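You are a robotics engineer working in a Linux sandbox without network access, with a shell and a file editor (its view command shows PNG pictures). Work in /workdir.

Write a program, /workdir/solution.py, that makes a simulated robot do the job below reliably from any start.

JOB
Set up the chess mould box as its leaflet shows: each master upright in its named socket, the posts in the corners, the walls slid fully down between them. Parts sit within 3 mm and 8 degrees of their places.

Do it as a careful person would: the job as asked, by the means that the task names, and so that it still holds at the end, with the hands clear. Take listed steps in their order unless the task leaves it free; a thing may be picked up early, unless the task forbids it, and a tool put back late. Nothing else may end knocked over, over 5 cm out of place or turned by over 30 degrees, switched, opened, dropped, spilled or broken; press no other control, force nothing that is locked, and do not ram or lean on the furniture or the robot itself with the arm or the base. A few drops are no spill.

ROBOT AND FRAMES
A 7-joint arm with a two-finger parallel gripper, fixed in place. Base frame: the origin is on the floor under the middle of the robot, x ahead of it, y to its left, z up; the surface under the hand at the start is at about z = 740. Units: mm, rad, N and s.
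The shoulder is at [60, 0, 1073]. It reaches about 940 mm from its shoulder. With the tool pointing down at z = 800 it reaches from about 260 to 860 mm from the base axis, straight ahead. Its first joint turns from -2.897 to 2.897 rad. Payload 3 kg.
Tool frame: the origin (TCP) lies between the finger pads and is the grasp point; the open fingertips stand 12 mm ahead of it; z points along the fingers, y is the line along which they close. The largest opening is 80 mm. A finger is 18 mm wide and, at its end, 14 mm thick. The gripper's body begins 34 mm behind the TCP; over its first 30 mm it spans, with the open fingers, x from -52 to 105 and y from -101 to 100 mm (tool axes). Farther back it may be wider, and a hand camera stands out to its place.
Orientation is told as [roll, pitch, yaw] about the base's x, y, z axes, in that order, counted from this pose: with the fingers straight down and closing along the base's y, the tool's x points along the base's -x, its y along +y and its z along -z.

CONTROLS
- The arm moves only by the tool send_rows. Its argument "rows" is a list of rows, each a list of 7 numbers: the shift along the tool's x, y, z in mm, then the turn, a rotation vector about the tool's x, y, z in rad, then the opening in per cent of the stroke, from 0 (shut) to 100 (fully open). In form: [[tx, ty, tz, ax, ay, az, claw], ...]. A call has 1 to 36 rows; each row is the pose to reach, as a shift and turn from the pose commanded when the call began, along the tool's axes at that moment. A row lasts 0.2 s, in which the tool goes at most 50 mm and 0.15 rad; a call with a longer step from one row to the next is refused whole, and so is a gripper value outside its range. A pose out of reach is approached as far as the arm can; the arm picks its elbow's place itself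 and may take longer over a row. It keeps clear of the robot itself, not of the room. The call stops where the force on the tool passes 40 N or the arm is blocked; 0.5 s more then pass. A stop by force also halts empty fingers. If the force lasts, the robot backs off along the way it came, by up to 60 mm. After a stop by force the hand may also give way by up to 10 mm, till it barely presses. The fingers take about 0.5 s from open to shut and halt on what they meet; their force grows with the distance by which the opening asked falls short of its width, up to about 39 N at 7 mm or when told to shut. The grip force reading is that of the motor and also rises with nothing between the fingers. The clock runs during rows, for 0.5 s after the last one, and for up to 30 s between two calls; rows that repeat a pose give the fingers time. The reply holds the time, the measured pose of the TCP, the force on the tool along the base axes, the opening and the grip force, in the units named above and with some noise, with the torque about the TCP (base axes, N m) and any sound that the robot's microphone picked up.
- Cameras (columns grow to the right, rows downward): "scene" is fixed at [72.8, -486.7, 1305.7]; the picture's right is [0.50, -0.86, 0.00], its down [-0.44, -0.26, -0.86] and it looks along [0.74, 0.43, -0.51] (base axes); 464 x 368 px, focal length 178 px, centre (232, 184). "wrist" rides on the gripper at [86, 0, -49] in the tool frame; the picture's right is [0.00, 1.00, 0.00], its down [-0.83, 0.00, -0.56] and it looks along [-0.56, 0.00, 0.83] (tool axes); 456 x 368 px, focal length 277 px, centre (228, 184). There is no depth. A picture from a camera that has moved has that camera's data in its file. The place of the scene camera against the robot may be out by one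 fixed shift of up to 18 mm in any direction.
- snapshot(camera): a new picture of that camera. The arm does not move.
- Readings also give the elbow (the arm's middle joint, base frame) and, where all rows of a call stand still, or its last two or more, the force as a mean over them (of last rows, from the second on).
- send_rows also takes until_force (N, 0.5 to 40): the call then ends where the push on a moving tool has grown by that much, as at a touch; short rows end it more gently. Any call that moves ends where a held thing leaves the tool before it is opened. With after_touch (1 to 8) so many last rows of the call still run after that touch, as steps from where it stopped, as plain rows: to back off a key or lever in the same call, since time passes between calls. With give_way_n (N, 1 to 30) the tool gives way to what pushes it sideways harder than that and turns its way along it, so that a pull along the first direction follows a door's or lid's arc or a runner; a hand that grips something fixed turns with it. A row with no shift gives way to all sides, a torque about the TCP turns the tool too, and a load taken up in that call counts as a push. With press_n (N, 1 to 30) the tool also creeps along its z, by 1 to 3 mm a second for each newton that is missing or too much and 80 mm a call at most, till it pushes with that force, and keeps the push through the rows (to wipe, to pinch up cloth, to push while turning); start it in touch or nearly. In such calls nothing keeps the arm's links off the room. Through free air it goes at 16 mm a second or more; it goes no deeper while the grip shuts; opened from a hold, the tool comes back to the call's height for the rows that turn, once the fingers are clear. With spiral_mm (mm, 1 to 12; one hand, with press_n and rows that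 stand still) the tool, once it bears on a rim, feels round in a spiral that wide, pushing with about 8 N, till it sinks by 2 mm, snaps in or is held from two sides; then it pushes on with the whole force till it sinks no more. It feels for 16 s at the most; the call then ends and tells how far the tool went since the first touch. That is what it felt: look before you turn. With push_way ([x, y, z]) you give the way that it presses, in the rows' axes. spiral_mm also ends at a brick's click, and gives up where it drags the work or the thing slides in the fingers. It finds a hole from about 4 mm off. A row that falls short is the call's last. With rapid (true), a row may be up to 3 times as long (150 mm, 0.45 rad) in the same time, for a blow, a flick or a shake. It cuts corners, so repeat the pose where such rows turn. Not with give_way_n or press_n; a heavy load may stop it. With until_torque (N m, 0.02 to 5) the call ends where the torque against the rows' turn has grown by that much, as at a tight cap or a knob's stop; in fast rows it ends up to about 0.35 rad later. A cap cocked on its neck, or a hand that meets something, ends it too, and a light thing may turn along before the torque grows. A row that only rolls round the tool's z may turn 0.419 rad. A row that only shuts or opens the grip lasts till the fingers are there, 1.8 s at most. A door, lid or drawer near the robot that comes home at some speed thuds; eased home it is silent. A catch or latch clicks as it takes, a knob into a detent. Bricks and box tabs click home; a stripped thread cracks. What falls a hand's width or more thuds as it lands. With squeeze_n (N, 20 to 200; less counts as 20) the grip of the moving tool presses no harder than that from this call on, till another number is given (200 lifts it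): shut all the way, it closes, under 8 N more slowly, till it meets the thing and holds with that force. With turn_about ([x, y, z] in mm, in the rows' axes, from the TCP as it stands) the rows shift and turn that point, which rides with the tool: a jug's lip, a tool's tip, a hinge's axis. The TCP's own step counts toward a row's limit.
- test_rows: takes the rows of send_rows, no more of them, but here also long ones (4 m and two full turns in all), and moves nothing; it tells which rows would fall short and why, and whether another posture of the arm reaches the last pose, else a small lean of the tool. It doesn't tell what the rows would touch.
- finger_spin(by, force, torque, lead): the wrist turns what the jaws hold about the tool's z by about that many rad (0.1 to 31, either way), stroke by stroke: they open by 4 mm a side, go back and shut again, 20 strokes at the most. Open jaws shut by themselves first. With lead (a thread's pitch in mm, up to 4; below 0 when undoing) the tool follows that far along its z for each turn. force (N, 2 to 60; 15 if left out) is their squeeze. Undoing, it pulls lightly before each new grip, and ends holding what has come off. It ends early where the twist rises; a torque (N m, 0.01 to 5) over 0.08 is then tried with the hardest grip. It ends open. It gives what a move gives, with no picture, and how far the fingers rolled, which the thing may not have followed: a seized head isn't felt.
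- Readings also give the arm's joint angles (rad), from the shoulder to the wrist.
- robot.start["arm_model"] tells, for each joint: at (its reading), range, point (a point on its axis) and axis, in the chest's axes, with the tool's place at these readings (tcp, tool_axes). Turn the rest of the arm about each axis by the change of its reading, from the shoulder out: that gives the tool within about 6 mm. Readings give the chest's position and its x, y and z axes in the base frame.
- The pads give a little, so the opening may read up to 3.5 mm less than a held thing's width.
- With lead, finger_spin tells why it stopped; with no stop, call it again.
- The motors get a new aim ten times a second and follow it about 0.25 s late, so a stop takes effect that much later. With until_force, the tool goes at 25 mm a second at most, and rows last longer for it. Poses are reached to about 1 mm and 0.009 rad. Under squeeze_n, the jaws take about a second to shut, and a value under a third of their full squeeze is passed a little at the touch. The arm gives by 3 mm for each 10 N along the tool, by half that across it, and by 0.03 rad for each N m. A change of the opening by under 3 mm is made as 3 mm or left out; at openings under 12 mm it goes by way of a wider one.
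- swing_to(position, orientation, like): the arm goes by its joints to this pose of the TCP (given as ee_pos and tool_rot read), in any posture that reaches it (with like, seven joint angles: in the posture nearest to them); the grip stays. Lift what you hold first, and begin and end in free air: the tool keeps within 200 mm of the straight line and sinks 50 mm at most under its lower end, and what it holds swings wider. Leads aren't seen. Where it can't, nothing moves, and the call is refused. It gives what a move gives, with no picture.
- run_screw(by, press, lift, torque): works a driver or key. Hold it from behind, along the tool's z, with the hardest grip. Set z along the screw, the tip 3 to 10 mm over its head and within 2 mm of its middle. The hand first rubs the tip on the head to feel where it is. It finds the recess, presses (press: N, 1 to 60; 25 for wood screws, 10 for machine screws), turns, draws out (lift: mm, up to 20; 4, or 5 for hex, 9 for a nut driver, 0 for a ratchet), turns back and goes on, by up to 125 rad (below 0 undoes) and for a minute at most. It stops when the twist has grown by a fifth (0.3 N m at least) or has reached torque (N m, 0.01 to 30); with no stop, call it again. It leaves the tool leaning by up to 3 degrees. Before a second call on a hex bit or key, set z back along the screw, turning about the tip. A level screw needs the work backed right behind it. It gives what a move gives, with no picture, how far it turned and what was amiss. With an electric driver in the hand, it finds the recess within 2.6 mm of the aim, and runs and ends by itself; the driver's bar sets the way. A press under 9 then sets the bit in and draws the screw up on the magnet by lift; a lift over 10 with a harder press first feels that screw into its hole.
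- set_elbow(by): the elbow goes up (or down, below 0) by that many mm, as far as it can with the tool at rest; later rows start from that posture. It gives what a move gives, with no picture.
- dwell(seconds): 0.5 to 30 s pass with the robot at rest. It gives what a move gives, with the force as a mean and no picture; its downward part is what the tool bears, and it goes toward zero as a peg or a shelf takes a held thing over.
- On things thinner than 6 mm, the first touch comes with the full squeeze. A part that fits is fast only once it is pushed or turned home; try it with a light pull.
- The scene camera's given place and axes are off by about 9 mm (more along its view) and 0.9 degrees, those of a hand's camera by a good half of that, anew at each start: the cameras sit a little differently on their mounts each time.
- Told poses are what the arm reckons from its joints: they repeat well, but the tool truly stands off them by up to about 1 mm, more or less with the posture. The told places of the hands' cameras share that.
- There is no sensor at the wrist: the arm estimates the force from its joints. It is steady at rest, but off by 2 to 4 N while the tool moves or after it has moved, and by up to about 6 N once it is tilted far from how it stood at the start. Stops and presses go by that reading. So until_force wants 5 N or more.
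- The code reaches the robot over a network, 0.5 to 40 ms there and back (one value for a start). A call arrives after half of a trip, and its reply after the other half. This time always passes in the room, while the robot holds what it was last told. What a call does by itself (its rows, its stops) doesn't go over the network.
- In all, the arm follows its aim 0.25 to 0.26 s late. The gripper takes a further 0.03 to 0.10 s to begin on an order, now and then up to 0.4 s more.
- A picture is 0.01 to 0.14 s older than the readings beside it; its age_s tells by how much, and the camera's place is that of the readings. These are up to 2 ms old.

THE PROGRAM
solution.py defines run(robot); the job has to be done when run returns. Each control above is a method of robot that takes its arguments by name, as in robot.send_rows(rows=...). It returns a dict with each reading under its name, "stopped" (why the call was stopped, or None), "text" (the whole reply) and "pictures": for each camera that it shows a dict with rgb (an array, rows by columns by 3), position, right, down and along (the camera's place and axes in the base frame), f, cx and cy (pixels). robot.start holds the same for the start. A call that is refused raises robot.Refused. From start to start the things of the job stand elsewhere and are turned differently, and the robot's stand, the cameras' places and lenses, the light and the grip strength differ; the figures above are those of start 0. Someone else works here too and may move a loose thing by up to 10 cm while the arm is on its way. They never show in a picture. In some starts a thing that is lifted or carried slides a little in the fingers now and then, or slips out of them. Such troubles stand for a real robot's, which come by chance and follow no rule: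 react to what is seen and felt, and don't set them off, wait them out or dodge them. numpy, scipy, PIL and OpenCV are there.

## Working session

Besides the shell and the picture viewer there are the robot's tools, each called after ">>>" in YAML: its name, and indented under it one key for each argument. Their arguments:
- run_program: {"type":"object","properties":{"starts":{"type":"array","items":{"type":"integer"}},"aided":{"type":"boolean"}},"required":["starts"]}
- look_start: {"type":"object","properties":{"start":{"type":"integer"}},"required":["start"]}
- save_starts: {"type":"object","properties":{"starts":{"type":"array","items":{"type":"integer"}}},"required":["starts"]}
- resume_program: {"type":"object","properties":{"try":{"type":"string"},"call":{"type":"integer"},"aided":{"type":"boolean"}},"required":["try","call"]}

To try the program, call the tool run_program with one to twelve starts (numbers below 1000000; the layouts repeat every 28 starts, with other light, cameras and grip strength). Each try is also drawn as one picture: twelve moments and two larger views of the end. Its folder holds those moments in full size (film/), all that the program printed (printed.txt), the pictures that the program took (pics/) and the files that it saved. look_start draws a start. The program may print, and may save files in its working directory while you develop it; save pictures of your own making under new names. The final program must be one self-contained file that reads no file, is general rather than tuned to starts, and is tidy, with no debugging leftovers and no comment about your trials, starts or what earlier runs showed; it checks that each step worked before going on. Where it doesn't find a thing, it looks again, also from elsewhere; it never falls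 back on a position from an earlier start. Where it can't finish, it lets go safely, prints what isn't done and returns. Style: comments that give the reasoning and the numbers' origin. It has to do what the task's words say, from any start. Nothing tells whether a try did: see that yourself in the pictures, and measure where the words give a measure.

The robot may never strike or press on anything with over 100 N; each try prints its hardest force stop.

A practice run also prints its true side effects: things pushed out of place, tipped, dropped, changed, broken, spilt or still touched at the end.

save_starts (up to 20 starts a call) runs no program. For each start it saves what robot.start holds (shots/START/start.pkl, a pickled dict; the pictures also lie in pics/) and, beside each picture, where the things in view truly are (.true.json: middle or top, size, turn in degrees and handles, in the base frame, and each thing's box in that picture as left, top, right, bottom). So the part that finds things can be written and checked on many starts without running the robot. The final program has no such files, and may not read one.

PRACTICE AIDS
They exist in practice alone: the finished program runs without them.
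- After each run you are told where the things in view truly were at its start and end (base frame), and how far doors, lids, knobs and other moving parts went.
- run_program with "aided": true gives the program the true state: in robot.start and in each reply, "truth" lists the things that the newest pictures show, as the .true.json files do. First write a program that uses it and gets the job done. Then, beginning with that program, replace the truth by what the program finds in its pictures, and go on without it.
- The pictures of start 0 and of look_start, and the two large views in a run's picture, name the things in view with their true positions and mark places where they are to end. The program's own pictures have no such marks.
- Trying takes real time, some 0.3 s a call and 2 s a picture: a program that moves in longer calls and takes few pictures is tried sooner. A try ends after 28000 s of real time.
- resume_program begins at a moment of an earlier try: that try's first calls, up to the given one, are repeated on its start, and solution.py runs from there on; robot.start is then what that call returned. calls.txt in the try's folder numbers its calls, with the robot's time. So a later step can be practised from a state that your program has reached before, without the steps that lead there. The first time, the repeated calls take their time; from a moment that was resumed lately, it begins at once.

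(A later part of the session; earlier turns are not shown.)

```bash
cd /workdir && wc -l src/*.py && ls
```

```text
  152 src/10_shapes.py
  258 src/20_vision.py
  188 src/25_search.py
  143 src/30_arm.py
  130 src/40_plan.py
  324 src/50_kit.py
  614 src/60_job.py
 1809 total
__pycache__
aided.py
aided2.py
an1.py
an2.py
build.sh
cal.pkl
cal5.npy
close.pkl
col.pkl
collect.py
debug.py
dev.py
e.py
ed.py
geo.py
held.py
ik.py
lg.sh
lib0.py
lib1.py
mkres.py
pics
plan0.py
q.py
q2.py
res.py
runs
s1.py
s2.py
s3.py
sc.sh
scen.py
sheet.py
shots
sl.sh
solution.py
src
src_018
src_024
src_032
src_037
start0
summ.py
summ.txt
summ2.py
t1.py
t10.py
t11.py
t12.py
t13.py
t14.py
t15.py
t16.py
t17.py
t2.py
t2.txt
t2lib.py
t3.py
t4.py
t5.py
t6.py
t7.py
t8.py
t9.py
ta.py
tb.py
tc.py
v
x1.py
x2.py
x3.py
x4.py
x5.py
x5_bishop.txt
x5_queen.txt
x5_rook.txt
x6.py
```

```bash
cd /workdir && cat src/10_shapes.py src/20_vision.py
```

```text
"""Sets up the chess mould box: masters into their sockets, then the posts, then the walls.

The program keeps a model of the parts board and fits it to the hand camera's pictures.
Every part is looked for, gripped, checked in the hand, carried low round whatever stands
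on the board, seated by feel and checked again. Units are mm, N and degrees.

Unless said otherwise, places are in the board's frame: the origin is the middle of the
mould base's top face, x points away from the robot, y to the left and z up.
"""
import functools
import itertools
import re
import typing

import cv2
import numpy as np
from scipy import ndimage, sparse
from scipy.sparse.csgraph import dijkstra
from scipy.spatial.transform import Rotation

# ---------------------------------------------------------------------------- geometry

UP = np.array([0.0, 0.0, 1.0])


def turn(axis, degrees):
    return Rotation.from_euler(axis, degrees, degrees=True).as_matrix()


def unit(v):
    return v / np.maximum(np.linalg.norm(v, axis=-1, keepdims=True), 1e-9)


def angle(a, b):
    """The angle between two orientations."""
    return np.degrees(Rotation.from_matrix(a.T @ b).magnitude())


def heading(v):
    return np.degrees(np.arctan2(v[1], v[0]))


def wrapped(degrees, middle):
    return middle + (degrees - middle + 180) % 360 - 180


def down(yaw=0.0, lean=0.0):
    """The tool pointing down; a positive lean tips the fingers away from the camera."""
    return turn('z', yaw) @ turn('y', -lean) @ np.diag([-1.0, 1.0, -1.0])


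class Pose:
    """A rigid placement. Calling it maps points out of its own frame."""

    def __init__(self, p=(0, 0, 0), R=np.eye(3)):
        self.p, self.R = np.array(p, float), np.array(R, float)

    def __call__(self, points):
        return np.asarray(points, float) @ self.R.T + self.p

    def __mul__(self, other):
        return Pose(self(other.p), self.R @ other.R)

    def inv(self):
        return Pose(-self.R.T @ self.p, self.R.T)

    def shifted(self, by):
        return Pose(self.p + by, self.R)

    def nudged(self, twist, about):
        """Shifted by twist[:3] and turned by the rotation vector twist[3:] about a point."""
        R = Rotation.from_rotvec(twist[3:]).as_matrix()
        return Pose(about + R @ (self.p - about) + twist[:3], R @ self.R)

    @property
    def tilt(self):
        return np.degrees(np.arccos(np.clip(self.R[2, 2], -1, 1)))


def spun(pose, degrees):
    return pose * Pose(R=turn('z', degrees))


# ----------------------------------------------------------------------------- the kit
# The kit's sizes were measured in close-up pictures of it. Where it and its parts stand
# is found anew every time.

TABLE_Z, BOARD_Z, CLEAT_Z, SOCKET_Z, HOLE_Z, POST_TOP_Z = -25.0, -16.0, -4.0, -5.0, -12.0, 76.0
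BOARD_X, BOARD_Y = (-130.0, 180.0), (-380.0, 380.0)
BASE_X, BASE_Y = 76.0, 102.0                # half sizes
POST_X, POST_Y = 56.0, 82.0                 # the middles of the corner holes
RACKS_Y = (-160.0, -215.0, -270.0, -325.0)
BENCH_X = -400.0                            # the table's front edge
LEAFLET_X = 188.0                           # the leaflet stands behind the board and leans back
# The sockets as the base's lettering names them, in the order of the leaflet's steps.
SOCKETS = {'queen': (23, -46), 'king': (23, 0), 'bishop': (23, 46),
           'knight': (-21, -46), 'pawn': (-21, 0), 'rook': (-21, 46)}
WALLS = ('long', 'short')


def ground(x, y):
    """The height of the table, the board or the base at these places."""
    on_board = (x > BOARD_X[0]) & (x < BOARD_X[1]) & (abs(y) < BOARD_Y[1])
    return np.where((abs(x) < BASE_X) & (abs(y) < BASE_Y), 0.0, np.where(on_board, BOARD_Z, TABLE_Z))


def box(x, y, z):
    return np.array([(a, b, c) for a in x for b in y for c in z], float)


def lathe(foot, *upper):
    """A turned piece from (radius, height) pairs; all masters have the same kind of foot."""
    profile = [(foot - 1, 0), (foot, 1), (foot, 7.3), (0.76 * foot, 10), (0.6 * foot, 13), *upper]
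    a = np.linspace(0, 2 * np.pi, 40, endpoint=False)
    rings = [np.c_[r * np.cos(a), r * np.sin(a), np.full(len(a), z)] for r, z in profile]
    return [np.vstack(rings[:4])] + [np.vstack(pair) for pair in zip(rings[3:], rings[4:])]


def slab(half, *outline):
    return np.array([(x, y, z) for x in (-half, half) for y, z in outline], float)


# Each part is a list of convex pieces, with the origin under the middle of its foot.
CROSS = [box((-1.5, 1.5), (-1.5, 1.5), (56.7, 67.5)), box((-1.5, 1.5), (-4.7, 4.7), (61, 64))]
SHAPES = {
    'king': lathe(16, (6, 40), (10.6, 40.3), (10.6, 42.3), (6.2, 43.5), (9.6, 54.7), (1.6, 57)) + CROSS,
    'queen': lathe(15, (5.4, 38.5), (10, 39), (9.8, 41), (6.6, 42), (9.3, 53.5), (8, 55.5), (2, 57), (1.5, 60)),
    'bishop': lathe(13.5, (5.2, 31), (9, 31.3), (9, 33.5), (6.4, 35.5), (7, 41), (2, 50), (1.8, 53)),
    'rook': lathe(13, (7.8, 29), (10.4, 34), (10.4, 44.5)),
    'pawn': lathe(11.5, (4.6, 23), (7.8, 24), (7.8, 26), (4.2, 26.9), (6.2, 29.3), (6.9, 32.3),
                  (6.2, 35.3), (3.8, 38.1), (0.5, 39.2)),
    'knight': lathe(14, (8.8, 15.5))
    + [slab(5, (6, 16), (5, 27), (2, 33), (-7, 40), (-9.5, 27), (-8, 16)),
       slab(5, (2, 33), (10, 32), (11, 37), (2, 46), (-3, 46), (-7, 40)),
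       slab(4.5, (1.5, 46), (-0.5, 50), (-2.5, 46))],
    'post': [np.vstack([box((3, 10), (3, 10), (0, 86.6)), box((4.2, 8.8), (4.2, 8.8), (88,))]) * [a, b, 1]
             for a in (-1, 1) for b in (-1, 1)] + [box((-5, 5), (-5, 5), (0, 88))],
    'long': [box((-76.5, 76.5), (-2.5, 2.5), (0, 78))],
    'short': [box((-50.5, 50.5), (-2.5, 2.5), (0, 78))],
}
CORNERS = {kind: np.vstack(pieces) for kind, pieces in SHAPES.items()}
HEIGHT = {kind: points[:, 2].max() for kind, points in CORNERS.items()}


def blocks(points):
    """The box round these points, cut so small that one depth will do for each piece."""
    cuts = [np.linspace(a, b, int((b - a) / 26) + 2) for a, b in zip(points.min(0), points.max(0))]
    return [box(*spans) for spans in itertools.product(*(zip(cut, cut[1:]) for cut in cuts))]


# The parts as things that hide others or stand in the way.
SOLIDS = {kind: SHAPES[kind] if kind in SOCKETS else blocks(CORNERS[kind]) for kind in SHAPES}


# ------------------------------------------------------------------------------ seeing

# Where the hand camera sits in the tool's frame, by the robot's data sheet.
MOUNT = Pose([86.0, 0.0, -49.3], turn('y', -34.216) @ turn('z', 90))


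def fingers(opening):
    """Both fingers as convex pieces in the tool's frame: the pad and the slanted link above it."""
    pad = box((-9, 9), (0, 14), (-10, 12))
    link = np.vstack([box((-9, 9), (1, 14), (-9,)), box((-12, 12), (18, 42), (-40,))])
    return [(piece + [0, opening / 2, 0]) * [1, side, 1] for piece in (pad, link) for side in (1, -1)]


class View:
    """A picture with its camera. `frame` maps the robot's frame to the one that is worked in."""

    def __init__(self, picture, frame=Pose(), correction=Pose(), opening=None, mount=MOUNT):
        u, _, v = np.linalg.svd(np.array([picture['right'], picture['down'], picture['along']]).T)
        self.told = frame * Pose(picture['position'], u @ v)
        self.camera = self.told * correction
        self.tool = self.told * mount.inv()
        self.f, self.centre = picture['f'], np.array([picture['cx'], picture['cy']]) - 0.5
        self.rgb = np.asarray(picture['rgb'], np.float32)
        self.hand = [] if opening is None else [self.tool(piece) for piece in fingers(opening)]
        self.looks_like = {}

    def project(self, points, camera=None):
        camera = camera or self.camera
        local = (points - camera.p) @ camera.R
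        return local[..., :2] / np.maximum(local[..., 2:], 1.0) * self.f + self.centre

    def depth(self, points):
        return (points - self.camera.p) @ self.camera.R[:, 2]

    def nearest(self, pieces):
        """For each pixel, how near the hand or one of these convex pieces comes to the camera."""
        image = np.full(self.rgb.shape[:2], 1e4, np.float32)
        for piece in sorted(self.hand + pieces, key=lambda piece: -self.depth(piece).mean()):
            if self.depth(piece).min() > 5:
                hull = cv2.convexHull(np.rint(self.project(piece)).astype(np.int32))
                cv2.fillConvexPoly(image, hull, float(self.depth(piece).mean()))
        image = cv2.erode(image, np.ones((5, 5)))
        image[:3] = image[-3:] = image[:, :3] = image[:, -3:] = 0
        return image


def sample(image, uv):
    """The image's values at these pixel positions; zero outside."""
    shape = uv.shape[:-1]
    flat = np.asarray(uv, np.float32).reshape(-1, 2)
    rows = np.resize(flat, (len(flat) // 1024 + 1, 1024, 2))
    values = cv2.remap(image, rows, None, cv2.INTER_LINEAR)
    return values.reshape(-1, *image.shape[2:])[:len(flat)].reshape(*shape, *image.shape[2:])


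def along_edges(view, starts, ends, spacing):
    """Points about `spacing` pixels apart on these lines, with the lines' normals in the picture."""
    step = view.project(ends) - view.project(starts)
    length = np.minimum(np.linalg.norm(step, axis=1), 600)
    total = np.cumsum(length)
    ticks = np.arange(spacing / 2, total[-1], spacing)
    k = np.searchsorted(total, ticks)
    left = (total[k] - ticks) / length[k]
    before, after = (1 - left) * view.depth(starts)[k].clip(5), left * view.depth(ends)[k].clip(5)
    part = before / (before + after)            # evenly spaced in the picture, not in the room
    return starts[k] + part[:, None] * (ends - starts)[k], unit(step[k])[:, ::-1] * [1, -1], k


def outline(view, pieces, spacing):
    """Points on the silhouette of these convex pieces, and its outward normals in the picture."""
    flat = [view.project(piece).astype(np.float32) for piece in pieces]
    hulls = [cv2.convexHull(uv, returnPoints=False)[:, 0] for uv in flat]
    starts = np.vstack([piece[hull] for piece, hull in zip(pieces, hulls)])
    ends = np.vstack([piece[np.roll(hull, -1)] for piece, hull in zip(pieces, hulls)])
    points, normals, _ = along_edges(view, starts, ends, spacing)
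    beyond = view.project(points) + 0.4 * normals
    free = np.ones(len(points), bool)
    for uv, hull in zip(flat, hulls):
        a = uv[hull]
        out = (np.roll(a, -1, 0) - a)[:, ::-1] * [1, -1]
        free &= (beyond @ out.T > (a * out).sum(1)).any(1)
    return points[free], normals[free]


def rectangle(x, y, half_x, half_y, z):
    return np.array([(x + a * half_x, y + b * half_y, z) for a, b in ((1, 1), (1, -1), (-1, -1), (-1, 1))])


# The base's rim, its four holes and its yellow label, which is the only one brighter inside.
BASE_MARKS = np.array([rectangle(0, 0, BASE_X, BASE_Y, 0)]
                      + [rectangle(a * POST_X, b * POST_Y, 10.4, 10.4, 0) for a in (1, -1) for b in (1, -1)]
                      + [rectangle(-68, 0, 5.1, 30.1, 0.9)])


def base_marks(view, pose):
    """The base's edges; their normals point from dark to bright."""
    starts, ends = pose(BASE_MARKS.reshape(-1, 3)), pose(np.roll(BASE_MARKS, -1, 1).reshape(-1, 3))
    points, normals, k = along_edges(view, starts, ends, 4.0)
    facing = (np.cross(UP, ends - starts)[k] * (view.camera.p - points)).sum(1) > 0
    keep = ~((k < 4) & facing)          # where the side shows, the rim is dark on dark
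    normals[k >= 20] *= -1
    return points[keep], normals[keep]


# On one face of a post: the two lips of its slot and the two halves of its top edge.
CREASES = np.array([[(10, side * 3, 86.6), end] for side in (1, -1) for end in ((10, side * 3, 12), (10, side * 10, 86.6))])


def marks(view, kind, pose):
    """Points on the edges that the thing should show, with their normals in the picture."""
    if kind == 'base':
        return base_marks(view, pose)
    pieces = [pose(piece) for piece in SHAPES[kind]]
    for piece in pieces:                # what is sunk into the base does not show
        piece[:, 2] = np.maximum(piece[:, 2], ground(*pose.p[:2]) if pose.tilt < 10 else TABLE_Z)
    found = [outline(view, pieces, 3.0)]
    for face in (spun(pose, spin) for spin in (0, 90, 180, 270) if kind == 'post'):
        if unit(view.camera.p - face([10, 0, 44])) @ face.R[:, 0] > 0.25:
            found.append(along_edges(view, face(CREASES[:, 0]), face(CREASES[:, 1]), 4.0)[:2])
    return map(np.vstack, zip(*found))


def nearest_edges(view, uv, normals, window, kind):
    """Offsets along the normals to the likeliest edge within the window, and how clear it is."""
    s = np.arange(-window - 3, window + 3.1, 0.5)
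    line = uv[:, None] + normals[:, None] * s[:, None]
    aside = normals[:, None, ::-1] * [1, -1]
    colours = (sample(view.rgb, line - aside) + sample(view.rgb, line) + sample(view.rgb, line + aside)) / 3
    slope = 2 * ndimage.gaussian_filter1d(colours, 1.3, axis=1, order=1)
    if kind == 'base':
        strength = np.maximum(slope.mean(2), 0)
        warm = np.log((colours[..., 0] + 5) / (colours[..., 2] + 5))     # wood is warm even in shadow
        fitting = np.clip((0.42 - np.roll(warm, 5, 1)) / 0.2, 0.03, 1)
    else:
        strength, fitting = np.sqrt((slope ** 2).mean(2)), 0.7
        if kind != 'post':              # close up, a post mirrors the wood, so its colour tells nothing
            like = sample(view.looks_like[kind], line)
            fitting = np.clip(0.3 + np.roll(like, 4, 1) - 0.8 * np.roll(like, -4, 1), 0.03, 1)
    peak = (strength >= np.roll(strength, 1, 1)) & (strength > np.roll(strength, -1, 1)) & (abs(s) <= window)
    merit = peak * fitting * strength ** 2 / (strength ** 2 + 25)
    i = (merit * np.exp(-0.5 * (s / window) ** 2)).argmax(1).clip(1, len(s) - 2)
    a, b, c = (strength[np.arange(len(i)), i + d] for d in (-1, 0, 1))
    offset = s[i] + 0.25 * np.clip((a - c) / np.minimum(a - 2 * b + c, -1e-6), -2, 2)
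    return offset, merit[np.arange(len(i)), i]


def match_edges(view, kind, pose, window, nearest):
    """The visible model points, their normals, the edges found for them and those edges' merits."""
    points, normals = marks(view, kind, pose)
    uv = view.project(points)
    seen = (view.depth(points) > 5) & (sample(nearest, uv) > view.depth(points) - 3)
    offset, merit = nearest_edges(view, uv[seen], normals[seen], window, kind)
    return pose.inv()(points[seen]), normals[seen], uv[seen] + offset[:, None] * normals[seen], merit


def solve(misfit, x, weight, scale):
    """Robust least squares; x is in standard deviations, which keeps unseen directions at zero."""
    slopes = np.array([(misfit(x + 1e-3 * e) - misfit(x)) / 1e-3 for e in np.eye(len(x))]).T
    for _ in range(4):
        r = misfit(x)
        w = weight / (1 + (r / scale) ** 2) / scale ** 2
        x = x - np.linalg.solve(slopes.T * w @ slopes + np.eye(len(x)), slopes.T * w @ r + x)
    return x


# Ways in which a fit may move a thing: twists (shift, rotation vector), each one standard deviation long.
def ways(shift, rotation, axes=np.eye(3)):
    twists = np.zeros((6, 6))
    twists[:3, :3], twists[3:, 3:] = axes * shift, axes * np.radians(rotation)
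    return twists[:, twists.any(0)]


def misfits(views, matches, pose, correction=None):
    return np.concatenate([((view.project(pose(points), correction and view.told * correction) - uv) * normals).sum(1)
                           for view, (points, normals, uv, _) in zip(views, matches)])


def agreement(pose, views, matches, window):
    """For each visible point of the model, from 0 to 1: does the picture have the right edge there?"""
    merit = np.concatenate([match[3] for match in matches])
    return np.exp(-1.33 * (misfits(views, matches, pose) / window) ** 2) * np.minimum(merit / 0.4, 1)


def fit(kind, pose, views, twists, windows=(6, 4, 2, 2), others=(), about=None):
    """Moves the model onto the pictures' edges. Gives its pose and the share of its outline that agrees."""
    about = pose([0, 0, HEIGHT.get(kind, 0) / 2]) if about is None else about
    nearest = [view.nearest(list(others)) for view in views]
    x = np.zeros(twists.shape[1])
    for window in windows:
        matches = [match_edges(view, kind, pose.nudged(twists @ x, about), window, near)
                   for view, near in zip(views, nearest)]
        merit = np.concatenate([match[3] for match in matches])
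        if len(merit) < 15:
            return pose, 0.0
        x = solve(lambda x: misfits(views, matches, pose.nudged(twists @ x, about)), x, merit, window / 4)
    pose = pose.nudged(twists @ x, about)
    share = agreement(pose, views, matches, 2).mean()
    if kind not in ('base', 'post'):
        inside = [sample(view.looks_like[kind], uv - 2.5 * normals) for view, (_, normals, uv, _) in zip(views, matches)]
        share *= min(1, 0.2 + 1.5 * np.concatenate(inside).mean())
    return pose, float(share)


def match_plan(view, guess, yaws, reach, cell, half):
    """Correlates a rough plan of the board with the picture, laid flat. Gives the score and the board."""
    def grid(margin):
        return np.meshgrid(*[np.arange(-h - margin, h + margin + 0.1, cell) for h in half], indexing='ij')

    x, y = grid(0)
    table = (80, 100, 85)
    plan = np.full((*x.shape, 3), table, np.float32)
    plan[(x > BOARD_X[0]) & (x < BOARD_X[1]) & (abs(y) < BOARD_Y[1])] = (210, 175, 125)
    plan[(abs(x) < BASE_X) & (abs(y) < BASE_Y)] = (62, 62, 68)
    plan[(abs(x + 68) < 5) & (abs(y) < 30)] = (200, 160, 50)
    plan[(abs(abs(x) - POST_X) < 10) & (abs(abs(y) - POST_Y) < 10)] = (35, 35, 38)
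    plan[(abs(abs(x) - 44) < 3) & (abs((y + 23) % 46 - 23) < 12) & (abs(y) < 69)] = (115, 115, 118)   # lettering
    plan[(abs(x - 10) < 60) & (y < -150) & (y > -335)] = (185, 115, 60)
    x, y = grid(reach)
    results = []
    for yaw in yaws:
        pose = guess * Pose(R=turn('z', yaw))
        uv = view.project(pose(np.dstack([x, y, np.zeros(x.shape)]))).astype(np.float32)
        flat = cv2.remap(view.rgb, uv, None, cv2.INTER_LINEAR, borderValue=table)
        _, score, _, (j, i) = cv2.minMaxLoc(cv2.matchTemplate(flat, plan, cv2.TM_CCOEFF_NORMED))
        results.append((score, pose * Pose([i * cell - reach, j * cell - reach, 0])))
    return max(results, key=lambda result: result[0])


def calibrate(close_views, all_views, base, height_error):
    """The base's pose and the camera's true seat on the hand, from pictures taken all round the base."""
    spread = np.array([20, 20, height_error, 1e-3, 1e-3, 0.1, 7, 7, 7, 0.012, 0.012, 0.012])

    def unpack(x):
        return base.nudged((x * spread)[:6], base.p), Pose().nudged((x * spread)[6:], np.zeros(3))

    def adjust(x, views, matches, scale):
        merit = np.concatenate([match[3] for match in matches])
        return solve(lambda x: misfits(views, matches, *unpack(x)), x, merit, scale)

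    # Until the seat is known, each picture puts the base somewhere else, so each finds its own edges.
    views, matches = [], []
    for view in close_views:
        _, own = match_plan(view, base, (-3, -1.5, 0, 1.5, 3), 30, 2, (74, 88))
        own, share = fit('base', own, [view], ways([5, 5, 8], [0.6, 0.6, 2]), (9, 6, 4, 2, 2))
        if share > 0.4:
            views.append(view)
            matches.append(match_edges(view, 'base', own, 2, view.nearest([])))
    if len(views) < 3:
        return None
    x = adjust(adjust(np.zeros(12), views, matches, 20), views, matches, 1)
    for window in (5, 3, 2):
        for view in all_views:
            view.camera = view.told * unpack(x)[1]
        matches = [match_edges(view, 'base', unpack(x)[0], window, view.nearest([])) for view in all_views]
        x = adjust(x, all_views, matches, window / 4)
    return unpack(x)
```

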